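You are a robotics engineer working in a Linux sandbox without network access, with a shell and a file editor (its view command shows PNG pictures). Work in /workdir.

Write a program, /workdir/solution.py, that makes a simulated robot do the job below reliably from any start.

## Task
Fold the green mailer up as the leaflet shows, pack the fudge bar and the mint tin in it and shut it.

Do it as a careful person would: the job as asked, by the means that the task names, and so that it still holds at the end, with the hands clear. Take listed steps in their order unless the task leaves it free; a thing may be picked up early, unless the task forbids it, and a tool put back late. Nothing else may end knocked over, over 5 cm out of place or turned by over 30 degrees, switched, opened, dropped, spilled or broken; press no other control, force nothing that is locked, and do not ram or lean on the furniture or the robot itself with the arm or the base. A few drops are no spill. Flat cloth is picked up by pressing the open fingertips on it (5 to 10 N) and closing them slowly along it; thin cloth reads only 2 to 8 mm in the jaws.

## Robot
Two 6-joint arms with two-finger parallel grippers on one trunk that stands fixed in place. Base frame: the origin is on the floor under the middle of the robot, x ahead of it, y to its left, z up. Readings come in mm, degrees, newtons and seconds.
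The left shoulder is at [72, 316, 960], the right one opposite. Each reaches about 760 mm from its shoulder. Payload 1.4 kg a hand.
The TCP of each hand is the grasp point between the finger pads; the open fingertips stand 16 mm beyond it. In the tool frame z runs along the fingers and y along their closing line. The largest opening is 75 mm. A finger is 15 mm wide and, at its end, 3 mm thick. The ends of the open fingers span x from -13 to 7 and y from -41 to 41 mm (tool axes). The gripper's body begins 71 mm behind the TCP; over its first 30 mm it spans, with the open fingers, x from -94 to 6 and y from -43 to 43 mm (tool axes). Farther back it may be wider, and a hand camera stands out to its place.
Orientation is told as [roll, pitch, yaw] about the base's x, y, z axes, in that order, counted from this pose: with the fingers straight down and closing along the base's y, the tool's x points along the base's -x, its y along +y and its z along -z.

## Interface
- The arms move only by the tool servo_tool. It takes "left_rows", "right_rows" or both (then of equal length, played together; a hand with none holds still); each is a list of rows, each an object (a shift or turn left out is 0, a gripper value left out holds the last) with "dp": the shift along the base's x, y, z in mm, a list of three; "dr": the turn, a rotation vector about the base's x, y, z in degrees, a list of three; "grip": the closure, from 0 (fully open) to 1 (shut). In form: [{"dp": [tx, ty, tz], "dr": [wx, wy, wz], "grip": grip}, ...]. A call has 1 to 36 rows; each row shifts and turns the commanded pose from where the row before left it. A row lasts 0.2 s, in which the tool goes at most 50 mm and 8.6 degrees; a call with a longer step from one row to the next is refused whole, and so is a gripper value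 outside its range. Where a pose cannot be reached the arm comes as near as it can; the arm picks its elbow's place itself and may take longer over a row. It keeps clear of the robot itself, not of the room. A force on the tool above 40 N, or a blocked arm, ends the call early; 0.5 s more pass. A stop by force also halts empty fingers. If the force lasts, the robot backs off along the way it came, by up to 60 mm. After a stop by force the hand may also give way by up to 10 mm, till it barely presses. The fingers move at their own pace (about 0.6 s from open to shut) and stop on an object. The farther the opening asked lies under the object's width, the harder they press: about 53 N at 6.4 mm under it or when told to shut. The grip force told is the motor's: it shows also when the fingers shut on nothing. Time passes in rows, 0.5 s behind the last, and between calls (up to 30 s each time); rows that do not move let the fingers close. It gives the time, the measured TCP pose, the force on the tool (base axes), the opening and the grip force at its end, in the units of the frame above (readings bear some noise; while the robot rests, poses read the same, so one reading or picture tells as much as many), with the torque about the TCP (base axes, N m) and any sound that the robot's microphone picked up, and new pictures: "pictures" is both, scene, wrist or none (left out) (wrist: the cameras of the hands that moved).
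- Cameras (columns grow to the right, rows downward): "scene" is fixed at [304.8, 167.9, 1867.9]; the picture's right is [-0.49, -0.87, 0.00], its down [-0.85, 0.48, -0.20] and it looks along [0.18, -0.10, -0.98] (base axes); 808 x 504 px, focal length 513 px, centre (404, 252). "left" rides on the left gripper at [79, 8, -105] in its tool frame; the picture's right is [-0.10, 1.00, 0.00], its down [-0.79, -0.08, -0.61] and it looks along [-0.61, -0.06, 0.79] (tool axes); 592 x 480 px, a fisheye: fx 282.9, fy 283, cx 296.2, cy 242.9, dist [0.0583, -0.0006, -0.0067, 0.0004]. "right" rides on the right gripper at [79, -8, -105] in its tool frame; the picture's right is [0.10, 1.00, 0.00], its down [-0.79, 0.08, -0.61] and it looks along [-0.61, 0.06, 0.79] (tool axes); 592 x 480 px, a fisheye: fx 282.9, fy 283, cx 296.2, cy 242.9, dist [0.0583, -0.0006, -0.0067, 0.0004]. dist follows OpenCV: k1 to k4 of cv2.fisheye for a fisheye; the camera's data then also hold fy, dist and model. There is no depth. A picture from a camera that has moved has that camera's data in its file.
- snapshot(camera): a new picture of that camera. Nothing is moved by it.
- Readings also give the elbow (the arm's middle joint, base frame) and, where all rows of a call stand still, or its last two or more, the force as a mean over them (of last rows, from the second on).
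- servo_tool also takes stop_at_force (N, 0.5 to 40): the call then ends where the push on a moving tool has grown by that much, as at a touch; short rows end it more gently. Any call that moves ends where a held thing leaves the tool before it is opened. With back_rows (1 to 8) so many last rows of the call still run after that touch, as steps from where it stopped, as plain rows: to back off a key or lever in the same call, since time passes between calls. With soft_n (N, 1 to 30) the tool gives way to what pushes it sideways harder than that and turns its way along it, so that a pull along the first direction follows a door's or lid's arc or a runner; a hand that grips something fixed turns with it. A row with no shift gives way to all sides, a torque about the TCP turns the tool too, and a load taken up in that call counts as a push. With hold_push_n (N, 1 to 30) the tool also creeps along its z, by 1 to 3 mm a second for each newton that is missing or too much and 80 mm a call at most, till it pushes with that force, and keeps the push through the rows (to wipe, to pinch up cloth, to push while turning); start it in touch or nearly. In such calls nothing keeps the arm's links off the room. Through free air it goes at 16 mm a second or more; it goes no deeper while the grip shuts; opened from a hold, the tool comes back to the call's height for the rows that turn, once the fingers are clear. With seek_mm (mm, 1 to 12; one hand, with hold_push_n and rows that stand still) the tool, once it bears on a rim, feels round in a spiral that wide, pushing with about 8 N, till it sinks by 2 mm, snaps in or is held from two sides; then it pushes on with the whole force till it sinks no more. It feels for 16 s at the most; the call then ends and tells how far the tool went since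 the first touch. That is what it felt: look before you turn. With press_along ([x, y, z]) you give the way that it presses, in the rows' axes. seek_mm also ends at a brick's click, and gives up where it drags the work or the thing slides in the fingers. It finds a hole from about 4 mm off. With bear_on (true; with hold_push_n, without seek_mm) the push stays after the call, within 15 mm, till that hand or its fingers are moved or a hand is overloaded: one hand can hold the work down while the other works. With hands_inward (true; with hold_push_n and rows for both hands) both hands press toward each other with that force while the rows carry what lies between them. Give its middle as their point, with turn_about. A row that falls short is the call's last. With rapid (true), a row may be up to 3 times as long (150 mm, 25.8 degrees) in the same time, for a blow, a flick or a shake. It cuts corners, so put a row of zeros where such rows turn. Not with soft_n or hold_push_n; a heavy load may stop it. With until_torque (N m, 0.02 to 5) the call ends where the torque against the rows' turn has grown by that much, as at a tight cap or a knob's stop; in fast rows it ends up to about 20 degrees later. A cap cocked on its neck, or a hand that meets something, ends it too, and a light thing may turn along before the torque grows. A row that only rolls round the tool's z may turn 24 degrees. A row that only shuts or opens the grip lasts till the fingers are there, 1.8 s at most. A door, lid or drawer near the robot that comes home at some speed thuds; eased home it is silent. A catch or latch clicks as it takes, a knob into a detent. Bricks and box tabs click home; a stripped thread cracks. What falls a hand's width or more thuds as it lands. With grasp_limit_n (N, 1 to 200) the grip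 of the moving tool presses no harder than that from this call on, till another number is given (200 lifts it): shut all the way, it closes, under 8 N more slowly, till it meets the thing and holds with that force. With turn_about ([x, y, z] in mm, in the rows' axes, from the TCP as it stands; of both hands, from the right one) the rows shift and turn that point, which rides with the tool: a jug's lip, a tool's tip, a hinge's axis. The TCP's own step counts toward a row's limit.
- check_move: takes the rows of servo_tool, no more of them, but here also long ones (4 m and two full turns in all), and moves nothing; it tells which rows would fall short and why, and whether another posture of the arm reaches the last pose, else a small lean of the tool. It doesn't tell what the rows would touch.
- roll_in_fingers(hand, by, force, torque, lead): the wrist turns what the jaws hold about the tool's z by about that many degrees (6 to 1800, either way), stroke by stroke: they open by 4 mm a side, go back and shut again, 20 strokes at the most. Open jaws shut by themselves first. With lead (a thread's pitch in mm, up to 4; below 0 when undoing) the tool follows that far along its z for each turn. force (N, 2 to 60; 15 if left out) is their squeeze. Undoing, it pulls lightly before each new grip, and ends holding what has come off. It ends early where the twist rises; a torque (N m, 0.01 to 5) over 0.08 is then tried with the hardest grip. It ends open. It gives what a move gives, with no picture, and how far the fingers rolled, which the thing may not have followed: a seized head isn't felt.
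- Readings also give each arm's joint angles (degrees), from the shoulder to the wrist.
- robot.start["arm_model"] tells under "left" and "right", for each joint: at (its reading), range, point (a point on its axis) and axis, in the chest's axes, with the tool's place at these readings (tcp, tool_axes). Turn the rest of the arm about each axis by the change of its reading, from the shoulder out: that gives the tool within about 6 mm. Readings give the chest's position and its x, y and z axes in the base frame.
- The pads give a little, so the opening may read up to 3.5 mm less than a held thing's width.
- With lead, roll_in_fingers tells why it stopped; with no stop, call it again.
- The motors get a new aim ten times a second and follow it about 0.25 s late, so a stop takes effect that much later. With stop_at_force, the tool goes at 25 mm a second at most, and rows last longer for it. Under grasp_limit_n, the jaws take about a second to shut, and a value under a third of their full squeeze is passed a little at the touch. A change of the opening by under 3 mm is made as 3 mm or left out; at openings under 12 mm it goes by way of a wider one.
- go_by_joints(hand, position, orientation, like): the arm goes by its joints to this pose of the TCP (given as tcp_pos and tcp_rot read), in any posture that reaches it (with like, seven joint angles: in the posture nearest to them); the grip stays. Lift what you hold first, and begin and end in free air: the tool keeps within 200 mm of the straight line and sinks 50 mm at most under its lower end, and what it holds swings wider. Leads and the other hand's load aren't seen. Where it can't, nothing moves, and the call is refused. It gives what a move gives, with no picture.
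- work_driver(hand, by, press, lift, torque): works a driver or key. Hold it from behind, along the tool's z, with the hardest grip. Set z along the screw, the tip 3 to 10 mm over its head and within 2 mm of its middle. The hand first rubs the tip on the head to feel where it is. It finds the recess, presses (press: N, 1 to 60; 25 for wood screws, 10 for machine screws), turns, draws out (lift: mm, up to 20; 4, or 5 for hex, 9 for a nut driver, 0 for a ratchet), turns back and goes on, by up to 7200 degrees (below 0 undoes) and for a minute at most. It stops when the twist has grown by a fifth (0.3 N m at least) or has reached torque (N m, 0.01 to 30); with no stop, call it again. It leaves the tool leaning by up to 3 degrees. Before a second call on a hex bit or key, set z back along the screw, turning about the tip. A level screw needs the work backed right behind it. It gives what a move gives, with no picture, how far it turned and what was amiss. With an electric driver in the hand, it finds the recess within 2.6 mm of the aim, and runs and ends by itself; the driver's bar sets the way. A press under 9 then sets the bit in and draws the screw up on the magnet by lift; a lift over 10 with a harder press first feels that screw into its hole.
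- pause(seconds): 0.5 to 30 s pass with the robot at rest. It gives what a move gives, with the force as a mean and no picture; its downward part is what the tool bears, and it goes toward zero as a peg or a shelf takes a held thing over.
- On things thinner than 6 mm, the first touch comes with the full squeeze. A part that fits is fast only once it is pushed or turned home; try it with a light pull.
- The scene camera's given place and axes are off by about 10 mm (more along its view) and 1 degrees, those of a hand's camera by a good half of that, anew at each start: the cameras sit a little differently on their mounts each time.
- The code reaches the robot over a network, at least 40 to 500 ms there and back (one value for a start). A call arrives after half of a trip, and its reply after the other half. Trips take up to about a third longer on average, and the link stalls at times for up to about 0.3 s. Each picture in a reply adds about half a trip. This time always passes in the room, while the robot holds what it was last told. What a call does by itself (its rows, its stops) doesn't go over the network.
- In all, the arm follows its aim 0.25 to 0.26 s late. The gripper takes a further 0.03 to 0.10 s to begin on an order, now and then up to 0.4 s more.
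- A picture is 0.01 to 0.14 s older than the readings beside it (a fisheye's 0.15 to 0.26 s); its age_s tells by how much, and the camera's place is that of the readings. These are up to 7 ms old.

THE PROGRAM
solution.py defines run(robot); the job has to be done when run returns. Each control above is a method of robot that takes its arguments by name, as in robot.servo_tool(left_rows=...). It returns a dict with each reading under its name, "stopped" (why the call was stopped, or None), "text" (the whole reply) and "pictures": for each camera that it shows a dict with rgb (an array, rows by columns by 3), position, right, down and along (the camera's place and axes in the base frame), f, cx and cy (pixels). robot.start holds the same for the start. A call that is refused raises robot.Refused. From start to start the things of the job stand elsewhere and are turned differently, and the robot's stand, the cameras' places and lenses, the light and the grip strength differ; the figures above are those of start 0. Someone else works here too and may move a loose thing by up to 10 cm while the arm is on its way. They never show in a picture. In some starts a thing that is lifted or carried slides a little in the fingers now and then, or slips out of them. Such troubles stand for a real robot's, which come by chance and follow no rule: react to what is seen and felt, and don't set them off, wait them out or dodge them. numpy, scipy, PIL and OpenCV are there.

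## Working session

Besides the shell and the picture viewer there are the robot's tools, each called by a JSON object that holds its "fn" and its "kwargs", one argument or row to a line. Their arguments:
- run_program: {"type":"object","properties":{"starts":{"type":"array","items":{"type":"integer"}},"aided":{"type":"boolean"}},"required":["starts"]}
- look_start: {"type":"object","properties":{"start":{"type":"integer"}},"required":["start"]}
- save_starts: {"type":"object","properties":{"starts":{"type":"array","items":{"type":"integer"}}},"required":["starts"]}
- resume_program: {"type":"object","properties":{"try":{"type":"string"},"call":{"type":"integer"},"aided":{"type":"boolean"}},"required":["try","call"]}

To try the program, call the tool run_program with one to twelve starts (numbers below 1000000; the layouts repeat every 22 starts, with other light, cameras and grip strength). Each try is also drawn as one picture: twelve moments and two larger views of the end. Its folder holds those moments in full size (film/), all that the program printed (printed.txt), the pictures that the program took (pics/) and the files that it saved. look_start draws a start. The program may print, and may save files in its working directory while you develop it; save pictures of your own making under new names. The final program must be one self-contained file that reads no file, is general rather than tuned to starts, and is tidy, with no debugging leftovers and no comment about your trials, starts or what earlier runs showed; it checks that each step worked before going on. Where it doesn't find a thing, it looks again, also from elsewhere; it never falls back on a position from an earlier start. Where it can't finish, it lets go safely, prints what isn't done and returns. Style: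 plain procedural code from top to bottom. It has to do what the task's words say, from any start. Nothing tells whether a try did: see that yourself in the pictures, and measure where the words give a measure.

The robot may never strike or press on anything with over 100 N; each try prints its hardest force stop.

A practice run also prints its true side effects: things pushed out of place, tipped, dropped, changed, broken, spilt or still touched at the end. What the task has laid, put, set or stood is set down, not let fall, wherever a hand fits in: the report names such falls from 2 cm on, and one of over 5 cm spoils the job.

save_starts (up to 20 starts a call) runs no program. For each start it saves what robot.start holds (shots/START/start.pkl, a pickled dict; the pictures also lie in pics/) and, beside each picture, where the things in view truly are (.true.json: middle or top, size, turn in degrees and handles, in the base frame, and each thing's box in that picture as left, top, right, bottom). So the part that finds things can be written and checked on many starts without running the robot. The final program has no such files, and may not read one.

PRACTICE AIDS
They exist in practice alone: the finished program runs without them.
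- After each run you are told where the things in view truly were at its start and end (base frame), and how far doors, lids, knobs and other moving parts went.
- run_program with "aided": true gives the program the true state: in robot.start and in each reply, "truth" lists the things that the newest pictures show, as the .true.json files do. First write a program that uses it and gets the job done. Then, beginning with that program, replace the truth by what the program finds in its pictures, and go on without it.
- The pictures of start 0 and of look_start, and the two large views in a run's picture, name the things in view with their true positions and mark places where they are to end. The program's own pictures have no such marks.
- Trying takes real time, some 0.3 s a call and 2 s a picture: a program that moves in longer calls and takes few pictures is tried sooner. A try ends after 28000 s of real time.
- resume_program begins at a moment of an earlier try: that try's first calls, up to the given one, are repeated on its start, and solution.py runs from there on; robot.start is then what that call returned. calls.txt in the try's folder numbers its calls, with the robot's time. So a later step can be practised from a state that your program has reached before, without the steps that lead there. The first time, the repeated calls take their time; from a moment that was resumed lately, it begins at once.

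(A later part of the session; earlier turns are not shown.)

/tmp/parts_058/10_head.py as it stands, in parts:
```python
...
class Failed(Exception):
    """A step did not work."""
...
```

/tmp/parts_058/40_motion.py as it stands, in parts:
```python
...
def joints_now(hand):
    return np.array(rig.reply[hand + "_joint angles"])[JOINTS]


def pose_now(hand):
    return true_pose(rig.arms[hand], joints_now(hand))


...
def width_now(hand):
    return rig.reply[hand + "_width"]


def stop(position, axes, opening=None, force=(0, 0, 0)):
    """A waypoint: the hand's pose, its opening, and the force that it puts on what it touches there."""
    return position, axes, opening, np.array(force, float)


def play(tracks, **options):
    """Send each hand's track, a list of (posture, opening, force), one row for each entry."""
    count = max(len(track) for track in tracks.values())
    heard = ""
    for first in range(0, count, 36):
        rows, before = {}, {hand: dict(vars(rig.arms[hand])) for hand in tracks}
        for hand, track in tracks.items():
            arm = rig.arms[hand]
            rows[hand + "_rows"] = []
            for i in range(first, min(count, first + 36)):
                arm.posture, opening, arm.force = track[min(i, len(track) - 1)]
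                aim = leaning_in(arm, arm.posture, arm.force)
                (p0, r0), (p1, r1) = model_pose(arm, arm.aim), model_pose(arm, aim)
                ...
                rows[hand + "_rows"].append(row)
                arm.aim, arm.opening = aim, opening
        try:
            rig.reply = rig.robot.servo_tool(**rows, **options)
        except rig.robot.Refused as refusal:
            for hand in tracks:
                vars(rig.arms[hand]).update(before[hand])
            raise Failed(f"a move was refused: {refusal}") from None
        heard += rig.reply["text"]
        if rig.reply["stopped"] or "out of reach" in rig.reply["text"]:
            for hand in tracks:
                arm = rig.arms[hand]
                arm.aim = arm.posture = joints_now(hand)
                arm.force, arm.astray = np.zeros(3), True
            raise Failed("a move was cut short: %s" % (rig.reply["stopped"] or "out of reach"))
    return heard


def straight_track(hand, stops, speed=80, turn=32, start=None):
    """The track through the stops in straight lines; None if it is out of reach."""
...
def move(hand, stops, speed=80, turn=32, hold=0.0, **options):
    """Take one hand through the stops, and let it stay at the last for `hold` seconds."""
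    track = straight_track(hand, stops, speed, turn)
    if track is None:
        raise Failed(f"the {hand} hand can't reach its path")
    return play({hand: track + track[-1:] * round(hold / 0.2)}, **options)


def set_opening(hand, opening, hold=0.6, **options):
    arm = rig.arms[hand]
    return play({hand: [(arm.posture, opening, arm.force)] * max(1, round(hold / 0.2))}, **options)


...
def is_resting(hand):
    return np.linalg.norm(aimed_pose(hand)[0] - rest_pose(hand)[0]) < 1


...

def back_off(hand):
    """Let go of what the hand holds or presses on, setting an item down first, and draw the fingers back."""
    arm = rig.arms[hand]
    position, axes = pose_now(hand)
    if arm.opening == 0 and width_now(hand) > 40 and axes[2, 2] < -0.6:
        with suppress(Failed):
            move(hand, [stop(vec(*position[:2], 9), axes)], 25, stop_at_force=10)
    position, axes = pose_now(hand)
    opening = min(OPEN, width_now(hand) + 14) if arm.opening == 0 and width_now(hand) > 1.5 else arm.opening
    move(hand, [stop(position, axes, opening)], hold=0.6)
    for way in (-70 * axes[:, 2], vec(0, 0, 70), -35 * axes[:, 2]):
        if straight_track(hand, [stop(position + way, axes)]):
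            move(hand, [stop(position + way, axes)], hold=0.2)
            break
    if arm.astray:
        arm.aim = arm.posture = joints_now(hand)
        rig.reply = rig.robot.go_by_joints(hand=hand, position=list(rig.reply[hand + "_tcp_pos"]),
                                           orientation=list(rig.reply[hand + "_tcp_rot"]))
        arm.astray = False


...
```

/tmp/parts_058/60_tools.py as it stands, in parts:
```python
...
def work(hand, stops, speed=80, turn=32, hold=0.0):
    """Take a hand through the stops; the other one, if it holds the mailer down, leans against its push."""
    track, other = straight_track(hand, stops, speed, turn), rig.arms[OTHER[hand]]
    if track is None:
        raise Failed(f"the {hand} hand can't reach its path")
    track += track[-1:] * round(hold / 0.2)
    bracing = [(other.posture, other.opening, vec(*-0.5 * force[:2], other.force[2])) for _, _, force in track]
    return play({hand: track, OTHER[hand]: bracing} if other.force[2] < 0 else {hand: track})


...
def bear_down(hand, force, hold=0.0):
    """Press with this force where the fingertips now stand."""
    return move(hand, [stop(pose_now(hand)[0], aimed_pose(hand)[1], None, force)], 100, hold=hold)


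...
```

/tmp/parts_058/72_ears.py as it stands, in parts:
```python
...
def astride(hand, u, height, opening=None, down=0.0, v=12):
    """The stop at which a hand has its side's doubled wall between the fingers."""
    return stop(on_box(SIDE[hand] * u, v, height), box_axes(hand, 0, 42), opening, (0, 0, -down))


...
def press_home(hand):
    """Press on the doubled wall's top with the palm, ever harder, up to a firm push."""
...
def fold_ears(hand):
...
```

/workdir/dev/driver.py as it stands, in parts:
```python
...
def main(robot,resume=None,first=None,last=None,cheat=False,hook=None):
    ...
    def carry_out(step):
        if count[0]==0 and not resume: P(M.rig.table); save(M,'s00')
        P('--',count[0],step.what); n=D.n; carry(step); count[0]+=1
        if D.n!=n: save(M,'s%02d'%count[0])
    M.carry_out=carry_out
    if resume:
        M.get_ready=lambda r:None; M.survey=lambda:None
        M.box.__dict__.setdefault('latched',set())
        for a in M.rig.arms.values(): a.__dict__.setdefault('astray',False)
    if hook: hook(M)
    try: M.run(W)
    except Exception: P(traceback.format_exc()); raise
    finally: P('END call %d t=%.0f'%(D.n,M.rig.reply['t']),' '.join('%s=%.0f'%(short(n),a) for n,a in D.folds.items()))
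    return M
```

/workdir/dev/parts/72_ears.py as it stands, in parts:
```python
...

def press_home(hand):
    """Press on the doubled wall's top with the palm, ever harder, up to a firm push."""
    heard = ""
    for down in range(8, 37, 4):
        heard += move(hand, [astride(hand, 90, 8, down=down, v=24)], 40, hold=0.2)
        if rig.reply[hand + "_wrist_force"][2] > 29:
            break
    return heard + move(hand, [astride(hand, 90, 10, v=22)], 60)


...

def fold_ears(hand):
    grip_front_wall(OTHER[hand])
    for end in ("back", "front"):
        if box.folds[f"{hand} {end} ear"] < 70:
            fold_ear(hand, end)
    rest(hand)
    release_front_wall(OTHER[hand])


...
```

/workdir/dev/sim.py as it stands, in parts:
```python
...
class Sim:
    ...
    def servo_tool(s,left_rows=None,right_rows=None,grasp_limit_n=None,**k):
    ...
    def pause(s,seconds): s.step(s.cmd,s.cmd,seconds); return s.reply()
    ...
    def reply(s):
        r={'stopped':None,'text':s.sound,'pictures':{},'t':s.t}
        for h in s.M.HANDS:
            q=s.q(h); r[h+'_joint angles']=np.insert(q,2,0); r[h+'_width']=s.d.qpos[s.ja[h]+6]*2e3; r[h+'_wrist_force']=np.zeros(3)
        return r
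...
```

```bash
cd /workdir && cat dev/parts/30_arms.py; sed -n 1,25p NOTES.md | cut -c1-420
```

```text
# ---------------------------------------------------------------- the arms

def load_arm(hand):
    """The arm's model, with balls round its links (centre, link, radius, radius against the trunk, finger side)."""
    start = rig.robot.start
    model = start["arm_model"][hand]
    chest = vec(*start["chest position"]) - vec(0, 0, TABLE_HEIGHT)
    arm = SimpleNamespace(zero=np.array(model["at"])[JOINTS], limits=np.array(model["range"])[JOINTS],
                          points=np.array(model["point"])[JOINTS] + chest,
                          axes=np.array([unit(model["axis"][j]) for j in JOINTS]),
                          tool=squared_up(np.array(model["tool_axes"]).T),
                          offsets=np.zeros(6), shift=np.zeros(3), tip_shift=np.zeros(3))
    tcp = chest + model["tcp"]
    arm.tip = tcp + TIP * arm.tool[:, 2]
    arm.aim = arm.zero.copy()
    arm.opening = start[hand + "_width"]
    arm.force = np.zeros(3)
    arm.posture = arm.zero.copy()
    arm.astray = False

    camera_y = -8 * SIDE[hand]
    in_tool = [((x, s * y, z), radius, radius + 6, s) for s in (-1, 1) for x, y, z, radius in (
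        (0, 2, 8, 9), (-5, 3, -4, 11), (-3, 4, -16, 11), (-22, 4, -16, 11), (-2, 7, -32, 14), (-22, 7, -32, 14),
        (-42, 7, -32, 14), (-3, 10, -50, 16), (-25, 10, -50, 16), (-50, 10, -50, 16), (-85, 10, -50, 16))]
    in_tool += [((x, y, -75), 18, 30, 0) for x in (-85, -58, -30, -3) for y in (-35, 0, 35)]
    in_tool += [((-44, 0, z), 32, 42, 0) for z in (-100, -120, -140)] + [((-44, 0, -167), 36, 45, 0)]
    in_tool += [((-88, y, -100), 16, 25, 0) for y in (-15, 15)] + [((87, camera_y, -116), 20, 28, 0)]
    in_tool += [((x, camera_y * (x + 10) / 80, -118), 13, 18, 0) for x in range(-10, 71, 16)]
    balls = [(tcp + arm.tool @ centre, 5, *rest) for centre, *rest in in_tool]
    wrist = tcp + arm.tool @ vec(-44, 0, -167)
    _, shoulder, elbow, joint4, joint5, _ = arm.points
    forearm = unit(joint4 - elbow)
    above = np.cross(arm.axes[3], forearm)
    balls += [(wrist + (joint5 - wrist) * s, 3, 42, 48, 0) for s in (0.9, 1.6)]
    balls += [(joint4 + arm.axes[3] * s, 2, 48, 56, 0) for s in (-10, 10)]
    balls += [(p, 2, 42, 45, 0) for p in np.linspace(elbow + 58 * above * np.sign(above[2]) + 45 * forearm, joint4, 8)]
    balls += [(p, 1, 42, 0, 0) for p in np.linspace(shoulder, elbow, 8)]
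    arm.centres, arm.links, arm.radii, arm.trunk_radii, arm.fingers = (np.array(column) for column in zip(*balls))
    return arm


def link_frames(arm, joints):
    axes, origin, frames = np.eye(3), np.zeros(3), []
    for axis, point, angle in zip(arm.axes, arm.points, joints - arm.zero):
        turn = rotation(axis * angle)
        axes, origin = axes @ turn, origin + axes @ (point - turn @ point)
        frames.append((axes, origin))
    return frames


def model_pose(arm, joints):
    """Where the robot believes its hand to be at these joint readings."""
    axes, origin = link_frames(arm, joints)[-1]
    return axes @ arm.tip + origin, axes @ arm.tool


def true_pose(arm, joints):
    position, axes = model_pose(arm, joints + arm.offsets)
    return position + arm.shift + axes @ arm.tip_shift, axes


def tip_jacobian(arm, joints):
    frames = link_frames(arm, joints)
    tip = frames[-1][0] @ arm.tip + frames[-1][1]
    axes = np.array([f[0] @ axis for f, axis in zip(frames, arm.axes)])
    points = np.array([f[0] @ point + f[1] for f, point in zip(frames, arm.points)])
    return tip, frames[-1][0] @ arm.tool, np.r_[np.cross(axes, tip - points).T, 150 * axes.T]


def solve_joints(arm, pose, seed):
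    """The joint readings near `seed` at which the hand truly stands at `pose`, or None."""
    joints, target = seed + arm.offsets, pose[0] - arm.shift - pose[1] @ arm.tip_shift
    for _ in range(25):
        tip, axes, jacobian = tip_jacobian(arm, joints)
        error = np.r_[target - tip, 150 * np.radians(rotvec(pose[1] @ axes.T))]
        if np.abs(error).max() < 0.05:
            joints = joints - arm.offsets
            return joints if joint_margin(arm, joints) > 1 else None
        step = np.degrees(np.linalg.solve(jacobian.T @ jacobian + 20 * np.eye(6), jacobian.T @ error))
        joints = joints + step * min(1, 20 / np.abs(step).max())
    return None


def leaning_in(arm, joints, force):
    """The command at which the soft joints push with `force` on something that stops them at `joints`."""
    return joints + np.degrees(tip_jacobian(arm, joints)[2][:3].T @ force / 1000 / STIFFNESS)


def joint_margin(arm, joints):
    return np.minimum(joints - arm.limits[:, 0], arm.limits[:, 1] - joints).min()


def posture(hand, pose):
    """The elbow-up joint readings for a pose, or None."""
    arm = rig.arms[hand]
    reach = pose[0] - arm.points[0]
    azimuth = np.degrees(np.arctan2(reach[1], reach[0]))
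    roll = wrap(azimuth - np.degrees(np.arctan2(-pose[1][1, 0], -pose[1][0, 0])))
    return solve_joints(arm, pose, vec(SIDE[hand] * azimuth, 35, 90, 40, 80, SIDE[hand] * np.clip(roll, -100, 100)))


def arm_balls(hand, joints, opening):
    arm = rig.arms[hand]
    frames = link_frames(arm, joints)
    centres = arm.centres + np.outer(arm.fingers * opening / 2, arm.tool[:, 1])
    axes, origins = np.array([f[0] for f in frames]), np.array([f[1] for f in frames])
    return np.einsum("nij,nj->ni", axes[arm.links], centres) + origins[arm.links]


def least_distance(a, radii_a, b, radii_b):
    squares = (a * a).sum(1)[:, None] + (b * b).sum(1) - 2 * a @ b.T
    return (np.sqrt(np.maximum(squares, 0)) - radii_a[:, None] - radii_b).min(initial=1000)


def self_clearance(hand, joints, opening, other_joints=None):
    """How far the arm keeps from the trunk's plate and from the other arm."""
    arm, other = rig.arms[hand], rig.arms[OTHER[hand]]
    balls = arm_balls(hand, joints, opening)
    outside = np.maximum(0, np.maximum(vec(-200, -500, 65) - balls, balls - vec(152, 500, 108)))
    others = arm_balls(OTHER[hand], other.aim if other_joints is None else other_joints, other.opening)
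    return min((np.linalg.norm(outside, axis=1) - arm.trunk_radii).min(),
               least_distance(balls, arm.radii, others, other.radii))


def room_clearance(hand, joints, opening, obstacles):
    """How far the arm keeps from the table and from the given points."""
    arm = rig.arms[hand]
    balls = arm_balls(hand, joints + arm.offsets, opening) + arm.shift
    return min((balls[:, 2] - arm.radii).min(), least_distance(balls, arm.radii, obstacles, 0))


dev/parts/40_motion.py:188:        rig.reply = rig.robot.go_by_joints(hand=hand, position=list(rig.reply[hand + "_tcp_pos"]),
```

```bash
cd /workdir && cat > solution.py <<'E'
import numpy as np
def run(robot):
    f=open('log.txt','w')
    def P(tag,r):
        print(tag,'t=%.1f'%r['t'],*['%s %s %s w%.1f'%(h[0],np.round(r[h+'_tcp_pos'],1),np.round(r[h+'_tcp_rot'],1),r[h+'_width']) for h in('left','right')],r.get('stopped'),[l[:150] for l in r['text'].split('\n') if l.strip() and not l.startswith(('t:','left_','right_','chest','left joints','right joints','truth','stopped'))][:3],file=f,flush=True)
    P('start',robot.start)
    for i in range(2):
        P('goL',robot.go_by_joints(hand='left',position=[300,330,950],orientation=[0,0,0]))
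        P('goR',robot.go_by_joints(hand='right',position=[300,-330,950],orientation=[0,0,0]))
    Z=[{'dp':[0,0,0]}]*3
    P('zero',robot.servo_tool(left_rows=Z,right_rows=Z))
    for i in range(2):
        P('wig',robot.servo_tool(left_rows=[{'dp':[0,0,40]},{'dp':[0,0,-40]}]+Z,right_rows=[{'dp':[0,0,40]},{'dp':[0,0,-40]}]+Z))
        for j in range(3): P('goL',robot.go_by_joints(hand='left',position=[300,330+20*(j%2),950],orientation=[0,0,0]))
    P('wig',robot.servo_tool(left_rows=[{'dp':[0,0,40]},{'dp':[0,0,-40]}]+Z,right_rows=[{'dp':[0,0,40]},{'dp':[0,0,-40]}]+Z))
    # left presses on the table, right goes by joints
    P('shut',robot.servo_tool(left_rows=[{'dp':[-10,30,-45],'grip':1}]*4+Z))
    P('press',robot.servo_tool(left_rows=[{'dp':[0,0,-5]}]*6+Z)); print(robot.pause(seconds=.5)['left_wrist_force'],file=f)
    P('goR',robot.go_by_joints(hand='right',position=[300,-340,950],orientation=[0,0,0])); print(robot.pause(seconds=.5)['left_wrist_force'],file=f)
    P('up',robot.servo_tool(left_rows=[{'dp':[0,0,30]}]*2+Z))
    P('press',robot.servo_tool(left_rows=[{'dp':[0,0,-10]}]*6+Z)); print(robot.pause(seconds=.5)['left_wrist_force'],file=f)
    P('downR',robot.servo_tool(right_rows=[{'dp':[-10,-30,-42],'grip':1}]*4+Z))
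    P('touchR',robot.servo_tool(right_rows=[{'dp':[0,0,-10]}]*6,stop_at_force=8)); print(robot.pause(seconds=.5)['left_wrist_force'],file=f)
    P('upR',robot.servo_tool(right_rows=[{'dp':[0,0,20]}]+Z))
    P('hardR',robot.servo_tool(right_rows=[{'dp':[0,0,-5]}]*24)); print(robot.pause(seconds=.5)['left_wrist_force'],file=f)
    P('up',robot.servo_tool(left_rows=[{'dp':[0,0,30]}]*2+Z,right_rows=[{'dp':[0,0,30]}]*2+Z))
E
```

```text
(no output)
```

{"fn": "run_program", "kwargs": {
  "starts": [0]
}}

```text
start 0: the program crashed; ended at 16 s after 15 calls; force stops 0; side effects: none; picture: runs/060_start0/film.png
truly, at the start (base frame, mm): green mailer middle [486.0, 256.0, 741.0], turned -158.0 degrees; fudge bar middle [556.0, 480.0, 749.0], turned -37.0 degrees; green mailer inside top [487.0, 253.0, 743.0], turned -158.0 degrees; mint tin middle [545.0, -157.0, 749.0], turned 26.0 degrees; chocolate mousse middle [400.0, -600.0, 769.0], turned -90.0 degrees; green mailer right front ear middle [347.0, 295.0, 741.0], turned to -0.0 degrees (shut 90.0, open 0.0); pistachio mousse middle [400.0, -675.0, 769.0], turned -90.0 degrees; green mailer front wall middle [454.0, 338.0, 741.0], turned to 0.0 degrees (shut 90.0, open 0.0); green mailer right inner wall middle [305.0, 185.0, 741.0], turned to -0.0 degrees (shut 90.0, open 0.0); green mailer right wall top middle [337.0, 198.0, 741.0], turned to -0.0 degrees (shut 90.0, open 0.0); green mailer right outer wall middle [370.0, 210.0, 741.0], turned to -0.0 degrees (shut 90.0, open 0.0); raspberry mousse middle [400.0, -750.0, 769.0], turned -90.0 degrees; green mailer left front ear middle [561.0, 379.0, 741.0], turned to -0.0 degrees (shut 90.0, open 0.0)
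truly, at the end (base frame, mm): green mailer middle [486.0, 256.0, 741.0], turned -158.0 degrees; fudge bar middle [556.0, 480.0, 749.0], turned -37.0 degrees; green mailer inside top [487.0, 253.0, 743.0], turned -158.0 degrees; mint tin middle [545.0, -157.0, 749.0], turned 26.0 degrees; green mailer right front ear middle [347.0, 295.0, 741.0], turned to -0.0 degrees (shut 90.0, open 0.0); green mailer right wall top middle [337.0, 198.0, 741.0], turned to -0.0 degrees (shut 90.0, open 0.0); green mailer right outer wall middle [370.0, 210.0, 741.0], turned to -0.0 degrees (shut 90.0, open 0.0); green mailer right inner wall middle [305.0, 185.0, 741.0], turned to -0.0 degrees (shut 90.0, open 0.0); green mailer front wall middle [454.0, 338.0, 741.0], turned to 0.0 degrees (shut 90.0, open 0.0); green mailer right back ear middle [411.0, 134.0, 741.0], turned to 0.0 degrees (shut 90.0, open 0.0); green mailer left front ear middle [561.0, 379.0, 741.0], turned to -0.0 degrees (shut 90.0, open 0.0); green mailer back wall middle [518.0, 174.0, 741.0], turned to -0.0 degrees (shut 90.0, open 0.0); chocolate mousse middle [400.0, -600.0, 769.0], turned -90.0 degrees; green mailer left outer wall middle [602.0, 302.0, 741.0], turned to -0.0 degrees (shut 90.0, open 0.0); green mailer right lid wing middle [452.0, 55.0, 741.0], turned to 0.0 degrees (shut 90.0, open 0.0); green mailer left wall top middle [634.0, 315.0, 741.0], turned to 0.0 degrees (shut 90.0, open 0.0)
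truly, parts that move: green mailer right front ear turns from 90 (shut) to 0 (open) degrees: -0 at the start, -0 to -0 on the way, -0 at the end; green mailer front wall turns from 90 (shut) to 0 (open) degrees: 0 at the start, 0 to 0 on the way, 0 at the end; green mailer right inner wall turns from 90 (shut) to 0 (open) degrees: -0 at the start, -0 to -0 on the way, -0 at the end; green mailer right wall top turns from 90 (shut) to 0 (open) degrees: -0 at the start, -0 to -0 on the way, -0 at the end; green mailer right outer wall turns from 90 (shut) to 0 (open) degrees: -0 at the start, -0 to -0 on the way, -0 at the end; green mailer left front ear turns from 90 (shut) to 0 (open) degrees: -0 at the start, -0 to -0 on the way, -0 at the end; green mailer right back ear turns from 90 (shut) to 0 (open) degrees: 0 at the start, 0 to 0 on the way, 0 at the end; green mailer back wall turns from 90 (shut) to 0 (open) degrees: -0 at the start, -0 to -0 on the way, -0 at the end
Traceback (most recent call last):
  File "solution.py", line 17, in run
    P('shut',robot.servo_tool(left_rows=[{'dp':[-10,30,-45],'grip':1}]*4+Z))
             ~~~~~~~~~~~~~~~~^^^^^^^^^^^^^^^^^^^^^^^^^^^^^^^^^^^^^^^^^^^^^^
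Refused: row 1 steps farther than a row can; nothing moved
```

```bash
cd /workdir && sed -i "s/\[-10,30,-45\],'grip':1}\]\*4/[-8,24,-36],'grip':1}]*5/; s/\[-10,-30,-42\],'grip':1}\]\*4/[-8,-24,-34],'grip':1}]*5/" solution.py && cat runs/060_start0/log.txt | cut -c1-200
```

```text
start t=0.0 l [182.8 530.4 951.6] [0.9 0.1 0. ] w75.0 r [ 308.5 -371.4  948.9] [-0.4  0.5  0. ] w75.0 None []
goL t=1.4 l [301.5 329.2 949.5] [-0.2 -0.3  0.1] w75.0 r [ 308.4 -371.6  948.9] [-0.4  0.5  0. ] w75.0 None []
goR t=2.4 l [300.4 329.3 949.7] [-0.3 -0.1  0.1] w75.0 r [ 299.9 -330.9  949.8] [0.  0.5 0.2] w75.0 None []
goL t=3.2 l [300.6 329.3 949.7] [-0.3 -0.1  0.1] w75.0 r [ 299.8 -330.9  949.8] [0.  0.6 0.2] w75.0 None []
goR t=4.1 l [300.6 329.3 949.7] [-0.3 -0.1  0.1] w75.0 r [ 299.8 -330.9  949.8] [0.  0.6 0.2] w75.0 None []
zero t=5.4 l [300.6 329.3 949.7] [-0.3 -0.1  0.1] w75.0 r [ 299.8 -330.9  949.8] [0.  0.6 0.2] w75.0 None []
wig t=7.1 l [300.4 328.6 952.3] [-0.3  0.   0.1] w75.0 r [ 299.  -331.2  950.3] [-0.1  0.   0.1] w75.0 None []
goL t=8.0 l [300.2 329.2 951.6] [-0.3  0.   0.1] w75.0 r [ 299.  -331.2  950.3] [-0.1  0.   0.1] w75.0 None []
goL t=9.0 l [298.5 347.8 949.7] [-0.2  0.3  0.1] w75.0 r [ 299.  -331.1  950.3] [-0.1  0.   0.1] w75.0 None []
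goL t=9.9 l [299.8 330.4 949.4] [-0.3  0.4  0.1] w75.0 r [ 299.  -331.3  950.3] [-0.1  0.   0.1] w75.0 None []
wig t=11.6 l [300.8 330.1 951.3] [-0.3  0.   0. ] w75.0 r [ 301.1 -330.6  951.1] [-0.1 -0.3  0.1] w75.0 None []
goL t=12.5 l [300.8 330.1 951.3] [-0.3  0.   0. ] w75.0 r [ 301.1 -330.6  951.1] [-0.1 -0.3  0.1] w75.0 None []
goL t=13.4 l [297.8 348.2 949.9] [-0.3  0.4  0.1] w75.0 r [ 301.1 -330.5  951.1] [-0.1 -0.3  0.1] w75.0 None []
goL t=14.3 l [299.8 330.2 949.4] [-0.3  0.4  0.1] w75.0 r [ 301.1 -330.7  951.1] [-0.1 -0.3  0. ] w75.0 None []
wig t=16.0 l [300.3 329.6 950.5] [-0.3  0.   0. ] w75.0 r [ 300.1 -329.5  951.9] [-0.1 -0.2  0.1] w75.0 None []
```

{"fn": "run_program", "kwargs": {
  "starts": [0],
  "aided": true
}}

```text
start 0: the program ran to its end; ended at 45 s after 29 calls; force stops 1, the hardest at 45 N; side effects: none; picture: runs/061_start0/film.png
truly, at the start (base frame, mm): green mailer middle [486.0, 256.0, 741.0], turned -158.0 degrees; fudge bar middle [556.0, 480.0, 749.0], turned -37.0 degrees; green mailer inside top [487.0, 253.0, 743.0], turned -158.0 degrees; mint tin middle [545.0, -157.0, 749.0], turned 26.0 degrees; chocolate mousse middle [400.0, -600.0, 769.0], turned -90.0 degrees; green mailer right front ear middle [347.0, 295.0, 741.0], turned to -0.0 degrees (shut 90.0, open 0.0); pistachio mousse middle [400.0, -675.0, 769.0], turned -90.0 degrees; green mailer front wall middle [454.0, 338.0, 741.0], turned to 0.0 degrees (shut 90.0, open 0.0); green mailer right inner wall middle [305.0, 185.0, 741.0], turned to -0.0 degrees (shut 90.0, open 0.0); green mailer right wall top middle [337.0, 198.0, 741.0], turned to -0.0 degrees (shut 90.0, open 0.0); green mailer right outer wall middle [370.0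, 210.0, 741.0], turned to -0.0 degrees (shut 90.0, open 0.0); raspberry mousse middle [400.0, -750.0, 769.0], turned -90.0 degrees; green mailer left front ear middle [561.0, 379.0, 741.0], turned to -0.0 degrees (shut 90.0, open 0.0)
truly, at the end (base frame, mm): green mailer middle [486.0, 256.0, 741.0], turned -158.0 degrees; fudge bar middle [556.0, 480.0, 749.0], turned -37.0 degrees; green mailer inside top [487.0, 253.0, 743.0], turned -158.0 degrees; mint tin middle [545.0, -157.0, 749.0], turned 26.0 degrees; green mailer right front ear middle [347.0, 295.0, 741.0], turned to -0.0 degrees (shut 90.0, open 0.0); chocolate mousse middle [400.0, -600.0, 769.0], turned -90.0 degrees; green mailer front wall middle [454.0, 338.0, 741.0], turned to 0.0 degrees (shut 90.0, open 0.0); green mailer right outer wall middle [370.0, 210.0, 741.0], turned to -0.0 degrees (shut 90.0, open 0.0); green mailer right wall top middle [337.0, 198.0, 741.0], turned to -0.0 degrees (shut 90.0, open 0.0); pistachio mousse middle [400.0, -675.0, 769.0], turned -90.0 degrees; green mailer right inner wall middle [305.0, 185.0, 741.0], turned to -0.0 degrees (shut 90.0, open 0.0); green mailer left front ear middle [561.0, 379.0, 741.0], turned to -0.0 degrees (shut 90.0, open 0.0); raspberry mousse middle [400.0, -750.0, 769.0], turned -90.0 degrees; green mailer right back ear middle [411.0, 134.0, 741.0], turned to 0.0 degrees (shut 90.0, open 0.0); green mailer left outer wall middle [602.0, 302.0, 741.0], turned to -0.0 degrees (shut 90.0, open 0.0); green mailer back wall middle [518.0, 174.0, 741.0], turned to -0.0 degrees (shut 90.0, open 0.0)
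truly, parts that move: green mailer right front ear turns from 90 (shut) to 0 (open) degrees: -0 at the start, -0 to -0 on the way, -0 at the end; green mailer front wall turns from 90 (shut) to 0 (open) degrees: 0 at the start, 0 to 0 on the way, 0 at the end; green mailer right inner wall turns from 90 (shut) to 0 (open) degrees: -0 at the start, -0 to -0 on the way, -0 at the end; green mailer right wall top turns from 90 (shut) to 0 (open) degrees: -0 at the start, -0 to -0 on the way, -0 at the end; green mailer right outer wall turns from 90 (shut) to 0 (open) degrees: -0 at the start, -0 to -0 on the way, -0 at the end; green mailer left front ear turns from 90 (shut) to 0 (open) degrees: -0 at the start, -0 to -0 on the way, -0 at the end; green mailer right back ear turns from 90 (shut) to 0 (open) degrees: 0 at the start, 0 to 0 on the way, 0 at the end; green mailer back wall turns from 90 (shut) to 0 (open) degrees: -0 at the start, -0 to -0 on the way, -0 at the end
```

```bash
cd /workdir && tail -n +15 runs/061_start0/log.txt | cut -c1-330
```

```text
wig t=16.0 l [300.5 329.1 950.8] [-0.2 -0.1  0.1] w75.0 r [ 300.3 -329.5  951.5] [-0.1  0.   0.1] w75.0 None []
shut t=18.3 l [260.8 451.  770.5] [0.4 0.  0.1] w0.0 r [ 300.3 -329.5  951.5] [-0.1  0.   0.1] w75.0 None []
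press t=20.8 l [260.4 450.7 741.8] [0.2 0.2 0. ] w0.0 r [ 300.3 -329.5  951.5] [-0.1  0.   0.1] w75.0 None []
[-0.7, -0.3, 0.2]
goR t=22.9 l [260.5 450.5 741.8] [0.2 0.2 0. ] w0.0 r [ 299.2 -339.5  951.1] [-0.1  0.   0.1] w75.0 None []
[-0.3, 0.6, 0.9]
up t=25.8 l [258.4 449.9 797.7] [0.  0.6 0.1] w0.0 r [ 298.9 -339.4  951.2] [-0.1  0.   0.1] w75.0 None []
press t=28.3 l [259.5 450.8 741.5] [0.2 0.2 0.1] w0.0 r [ 298.9 -339.4  951.2] [-0.1  0.   0.1] w75.0 None []
[0.3, 0.5, 0.1]
downR t=31.8 l [259.3 450.7 741.1] [0.2 0.3 0.1] w0.0 r [ 261.9 -460.3  781.4] [-0.5  0.   0. ] w0.0 None []
touchR t=34.9 l [259.3 450.7 741.1] [0.2 0.3 0.1] w0.0 r [ 259.5 -460.1  720.4] [-0.3  0.3  0. ] w0.0 None []
[0.5, -0.3, 0.8]
upR t=37.5 l [259.3 450.7 741.1] [0.2 0.3 0.1] w0.0 r [ 258.2 -459.2  737.1] [-0.1  0.6  0. ] w0.0 None []
hardR t=41.6 l [259.1 450.6 741.3] [0.3 0.3 0.1] w0.0 r [ 254.5 -455.1  701.1] [1.7 2.7 0.8] w0.0 stopped in row 18 (right hand): the force on the tool passed its limit at 45 N (the readings are from after the stop); the commanded pose is now the measured one ['stops so far: 1, the hardest at 45 N']
[-0.2, 0.0, -0.1]
up t=44.5 l [259.1 450.3 798.9] [0.1 0.5 0.1] w0.0 r [ 257.8 -456.7  751.5] [0.9 1.6 0.7] w0.0 None ['stops so far: 1, the hardest at 45 N']
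```

```bash
cd /workdir
python3 - <<'E'
p='/workdir/dev/parts/40_motion.py'; s=open(p).read()
s=s.replace('''    count = max(len(track) for track in tracks.values())
    heard = ""
''','''    count = max(len(track) for track in tracks.values())
''')
s=s.replace('''        heard += rig.reply["text"]
''','''        rig.clicks += "click" in rig.reply["text"]
''')
s=s.replace('''                arm.force, arm.astray = np.zeros(3), True
            raise Failed("a move was cut short: %s" % (rig.reply["stopped"] or "out of reach"))
    return heard
''','''                arm.force = np.zeros(3)
            raise Failed("a move was cut short: %s" % (rig.reply["stopped"] or "out of reach"))
''')
s=s.replace("    return play({hand: track + track[-1:] * round(hold / 0.2)}, **options)","    play({hand: track + track[-1:] * round(hold / 0.2)}, **options)")
s=s.replace("    return play({hand: [(arm.posture, opening","    play({hand: [(arm.posture, opening")
a=s.index("def back_off(hand):")
s=s[:a]+'''def let_go(hand):
    """Open the fingers round what they hold, setting an item down first."""
    arm, width = rig.arms[hand], width_now(hand)
    position, axes = pose_now(hand)
    if arm.opening == 0 and width > 40:
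        with suppress(Failed):
            move(hand, [stop(vec(*position[:2], 9), axes)], 25, stop_at_force=10)
    if arm.opening == 0 and width > 1.5:
        set_opening(hand, min(OPEN, width + 14))


def draw_back(hand):
    position, axes = pose_now(hand)
    ways = [[stop(position, axes), stop(position + way, axes)] for way in (-70 * axes[:, 2], vec(0, 0, 70), -35 * axes[:, 2])]
    for stops in ways:
        if straight_track(hand, stops):
            return move(hand, stops, hold=0.2)


def take_bearings(hand):
    """In free air, tell the robot outright where the hand is to stand, as a stop may have changed its command."""
    arm = rig.arms[hand]
    joints = joints_now(hand)
    rig.reply = rig.robot.go_by_joints(hand=hand, position=list(rig.reply[hand + "_tcp_pos"]),
                                       orientation=list(rig.reply[hand + "_tcp_rot"]))
    arm.aim = arm.posture = joints
    arm.force = np.zeros(3)


def withdraw():
    """Take both hands off their work and back to their rests."""
    busy = [hand for hand in HANDS if not is_resting(hand)]
    busy.sort(key=lambda hand: -pose_now(hand)[0][2])
    for action in (let_go, draw_back, take_bearings, rest, rest):
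        for hand in busy:
            with suppress(Failed, rig.robot.Refused):
                action(hand)


'''
open(p,'w').write(s)
p='/workdir/dev/parts/30_arms.py'; s=open(p).read()
s=s.replace("    arm.astray = False\n",""); open(p,'w').write(s)
p='/workdir/dev/parts/60_tools.py'; s=open(p).read()
s=s.replace("    return play({hand: track, OTHER","    play({hand: track, OTHER").replace("    return move(hand, [stop(pose_now","    move(hand, [stop(pose_now"); open(p,'w').write(s)
p='/workdir/dev/parts/72_ears.py'; s=open(p).read()
a=s.index("def press_home(hand):"); b=s.index("def fold_ears(hand):")
s=s[:a]+'''def press_home(hand, start):
    """Press on the doubled wall's top with the palm, ever harder, up to a firm push."""
    for down in range(start, 37, 4):
        move(hand, [astride(hand, 90, 8, down=down, v=24)], 40, hold=0.2)
        if rig.reply[hand + "_wrist_force"][2] > 27:
            break
    return down


def seat_tabs(hand):
    """Pinch the doubled wall till its tabs stand over their slots, and press it home through a lighter pinch."""
    clicks = rig.clicks
    for light in (11, 14, 8, 17):
        set_opening(hand, 0, 1.0, grasp_limit_n=38)
        if width_now(hand) > 9.5:
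            move(hand, [astride(hand, 90, 34)], 20, hold=0.4)
            move(hand, [astride(hand, 90, 20)], 40)
        set_opening(hand, 14, 0.2)
        set_opening(hand, 0, 1.0, grasp_limit_n=light)
        move(hand, [astride(hand, 90, 8, down=4, v=24)], 30)
        down = press_home(hand, 12)
        set_opening(hand, 16)
        if rig.clicks > clicks:
            press_home(hand, down)
            break
        move(hand, [astride(hand, 90, 20)], 60)
    move(hand, [astride(hand, 90, 10, 26, v=22), astride(hand, 90, 30, 36), astride(hand, 90, 95, v=-15)], 100)
    return rig.clicks > clicks


'''+s[b:]
open(p,'w').write(s)
p='/workdir/dev/driver.py'; s=open(p).read()
s=s.replace("        for a in M.rig.arms.values(): a.__dict__.setdefault('astray',False)\n","        M.rig.__dict__.setdefault('clicks',0)\n"); open(p,'w').write(s)
E
grep -n "heard\|astray\|back_off" dev/parts/*.py; cat dev/parts/55_calib.py dev/parts/57_table.py
```

```text
# ---------------------------------------------------------------- learning where the hands truly are

def fit_camera(view, faces):
    """Move a view's camera till the mailer's outline fits."""
    for reach in (24, 16, 10, 6, 4, 3):
        match = find_edges(view, faces, "mailer", reach)
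        position, axes = view.camera

        def misfit(change):
            view.camera = position + change[:3], rotation(change[3:]) @ axes
            return np.r_[edge_errors(view, faces, match), change * reach * vec(1, 1, 1, 5, 5, 5) / 100]

        errors = misfit(least_squares(misfit, np.zeros(6), loss="cauchy", f_scale=reach / 4, max_nfev=15).x)
    return match if (np.abs(errors[:-6]) < 2).sum() > max(60, 0.6 * match[3]) else None


def find_fingertips(views):
    """The pixels of the open fingers' ends: the tops of what is dark in all of a hand's views."""
    backdrop = np.mean([view.brightness for view in views], axis=0)
    tips = []
    for left in (185, 320):
        window = cv2.resize(backdrop[165:265, left:left + 100], None, fx=4, fy=4, interpolation=cv2.INTER_CUBIC)
        dark = window < 0.5 * (np.percentile(window, 3) + np.percentile(window[:120], 20))
        _, labels, stats, _ = cv2.connectedComponentsWithStats(dark.astype(np.uint8))
        rows, columns = np.nonzero(labels == 1 + stats[1:, cv2.CC_STAT_AREA].argmax())
        top = rows < rows.min() + 8
        tips.append((vec(columns[top].mean(), rows[top].mean()) - 1.5) / 4 + (left, 165))
    if not 130 < np.linalg.norm(tips[0] - tips[1]) < 190:
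        raise Failed("the fingertips don't show in the hand's camera")
    return np.array(tips)


def adjust_arms(views):
    """Fit the arms' joint offsets, their shifts, the cameras' mounts and the blank's place to views of the flat blank."""
    flat = dict.fromkeys(PANELS, 0.0)
    faces = mailer_faces(box.place, flat)
    matches = []
    for view in views:
        seen_at = search_place([view], flat, box.place, (60, 60, 15), 10)
        turn = yawed(box.place[2] - seen_at[2])
        view.camera = vec(*box.place[:2], 0) + turn @ (view.camera[0] - vec(*seen_at[:2], 0)), turn @ view.camera[1]
        matches.append(fit_camera(view, faces))
    views, matches = [v for v, m in zip(views, matches) if m], [m for m in matches if m]
    if min(sum(view.name == hand for view in views) for hand in HANDS) < 4:
        raise Failed("the hands' cameras don't see enough of the mailer")
    tips = {hand: find_fingertips([view for view in views if view.name == hand]) for hand in HANDS}
    lenses = {view.name: view.lens for view in views}
    place = box.place.copy()
    spread = np.r_[np.tile(np.repeat([0.7, 3, 12, 10, 0.7, 1.5], 3), 2), 30, 30, 5]

    def misfit(change):
        errors = [change / spread]
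        for hand, own in zip(HANDS, (change[:18], change[18:36])):
            arm = rig.arms[hand]
            arm.offsets, arm.shift, arm.tip_shift = own[:6], own[6:9], own[15:]
            arm.camera = arm.mount[0] + own[9:12], arm.mount[1] @ rotation(own[12:15])
            in_tool = SimpleNamespace(lens=lenses[hand], camera=arm.camera)
            errors.append(2 * (project(in_tool, FINGER_POINTS) - tips[hand]).ravel())
        box.place = place + change[36:]
        faces = mailer_faces(box.place, flat)
        for view, match in zip(views, matches):
            view.camera = hand_camera(view.name, view.joints[view.name])
            errors.append(0.3 * edge_errors(view, faces, match))
        return np.concatenate(errors)

    change = least_squares(misfit, np.zeros(39), x_scale=spread, max_nfev=8).x
    change = least_squares(misfit, change, x_scale=spread, loss="soft_l1", max_nfev=10).x
    if np.median(np.abs(misfit(change)[47:])) > 0.3 * 1.6:
        raise Failed("the hands' pictures don't agree with each other")
    return views


def lookout_poses(hand, count):
    """Poses, as unlike each other as can be, from which the hand's camera looks at the flat blank."""
    arm, obstacles, target = rig.arms[hand], obstacle_points(), on_box(0, 50, 0)
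    options = []
    for heading in range(-75, 76, 25):
        for lean in (-15, 10, 30, 50):
            for back in (-20, 0, 20):
                axes = tool_axes(heading, SIDE[hand] * lean, back)
                sight = axes @ arm.mount[1] @ unit(vec(0, -0.25, 1))
                for distance in (260, 330, 400):
                    position = target - distance * sight - axes @ arm.mount[0]
                    joints = posture(hand, (position, axes)) if sight[2] < -0.5 and position[2] > 70 else None
                    if joints is not None and min(room_clearance(hand, joints, OPEN, obstacles) - 25,
                                                  self_clearance(hand, joints, OPEN)) > 15:
                        options.append((joints, (position, axes)))
                        break
    chosen = []
    while options and len(chosen) < count:
        taken = [arm.aim] + [joints for joints, _ in chosen]
        novelty = [min(np.linalg.norm((joints - other) * vec(1, 1, 1, 1, 1, 0.5)) for other in taken) for joints, _ in options]
        chosen.append(options.pop(int(np.argmax(novelty))))
    return [pose for _, pose in sorted(chosen, key=lambda option: option[0][5])]


def get_ready(robot):
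    rig.robot, rig.reply = robot, robot.start
    rig.arms = {hand: load_arm(hand) for hand in HANDS}
    for hand, arm in rig.arms.items():
        (position, axes), camera = true_pose(arm, arm.zero), given_camera(robot.start["pictures"][hand])
        arm.mount = arm.camera = (camera[0] - position) @ axes, axes.T @ camera[1]
    rig.scene_camera = given_camera(robot.start["pictures"]["scene"])
    rig.items = {}
    rig.fixtures = np.mgrid[620:621, -450:451:25, 20:321:25].reshape(3, -1).T.astype(float)
    box.folds = dict.fromkeys(PANELS, 0.0)
    box.place, box.latched = vec(400, 0, 0), set()


def calibrate():
    """Find the flat blank, and use it as a target for both hands' cameras."""
    for hand in HANDS:
        rest(hand)
    box.place = search_place(take_views("scene", *HANDS), box.folds, vec(420, 50, 0), (220, 380, 180), 20)
    views = []
    for hand in HANDS:
        for pose in lookout_poses(hand, 8):
            travel(hand, stop(*pose, OPEN), hold=0.4)
            views += take_views(hand)
        rest(hand)
    views = adjust_arms(views)
    scene, = take_views("scene")
    if fit_camera(scene, mailer_faces(box.place, box.folds)):
        rig.scene_camera = scene.camera
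    return views


def map_table(views):
    """Find the table's near edge and ends, and the foot of the leaflet that stands at its back."""
    xs, ys = np.arange(120, 850, 5), np.arange(-750, 751, 5)
    grid = np.stack([*np.meshgrid(xs, ys, indexing="ij"), np.zeros((len(xs), len(ys)))], axis=-1)
    votes = np.zeros((2, len(xs), len(ys)))
    for view in views:
        pixels, sight = project(view, grid), grid - view.camera[0]
        weight = sample(view.clear, pixels) * (sight[..., 2] / np.linalg.norm(sight, axis=-1)) ** 4
        votes += weight * [sample(view.colour["table"], pixels) > 1, sample(view.colour["mailer"], pixels) < 1]
    wood = votes[0] > 0.3 * votes[1] + 1e-3
    wood = cv2.morphologyEx(wood.astype(np.uint8), cv2.MORPH_OPEN, np.ones((5, 5))) > 0
    middle = np.abs(ys) < 450
    near = np.percentile(xs[wood[:, middle].argmax(axis=0)], 35)
    strip = wood[(xs > near + 20) & (xs < near + 220)].mean(axis=0) > 0.4
    behind = xs > near + 370
    blank = np.zeros(wood.shape, np.uint8)
    for rim, _, _ in mailer_faces(box.place, box.folds):
        cv2.fillPoly(blank, [((rim[:, 1::-1] - (ys[0], xs[0])) / 5).round().astype(np.int32)], 1)
    solid = ~wood & (cv2.dilate(blank, np.ones((5, 5))) == 0)
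    solid = cv2.morphologyEx(solid.astype(np.uint8), cv2.MORPH_OPEN, np.ones((5, 25))) > 0
    rows = np.flatnonzero(behind & solid[:, np.abs(ys) < 380].any(axis=1))
    far = xs[rows[0]] if len(rows) else near + 430
    rig.table = SimpleNamespace(near=near, far=far, right=ys[strip].min(), left=ys[strip].max())
    rig.fixtures = np.mgrid[far:far + 1, -450:451:25, 20:321:25].reshape(3, -1).T.astype(float)
```

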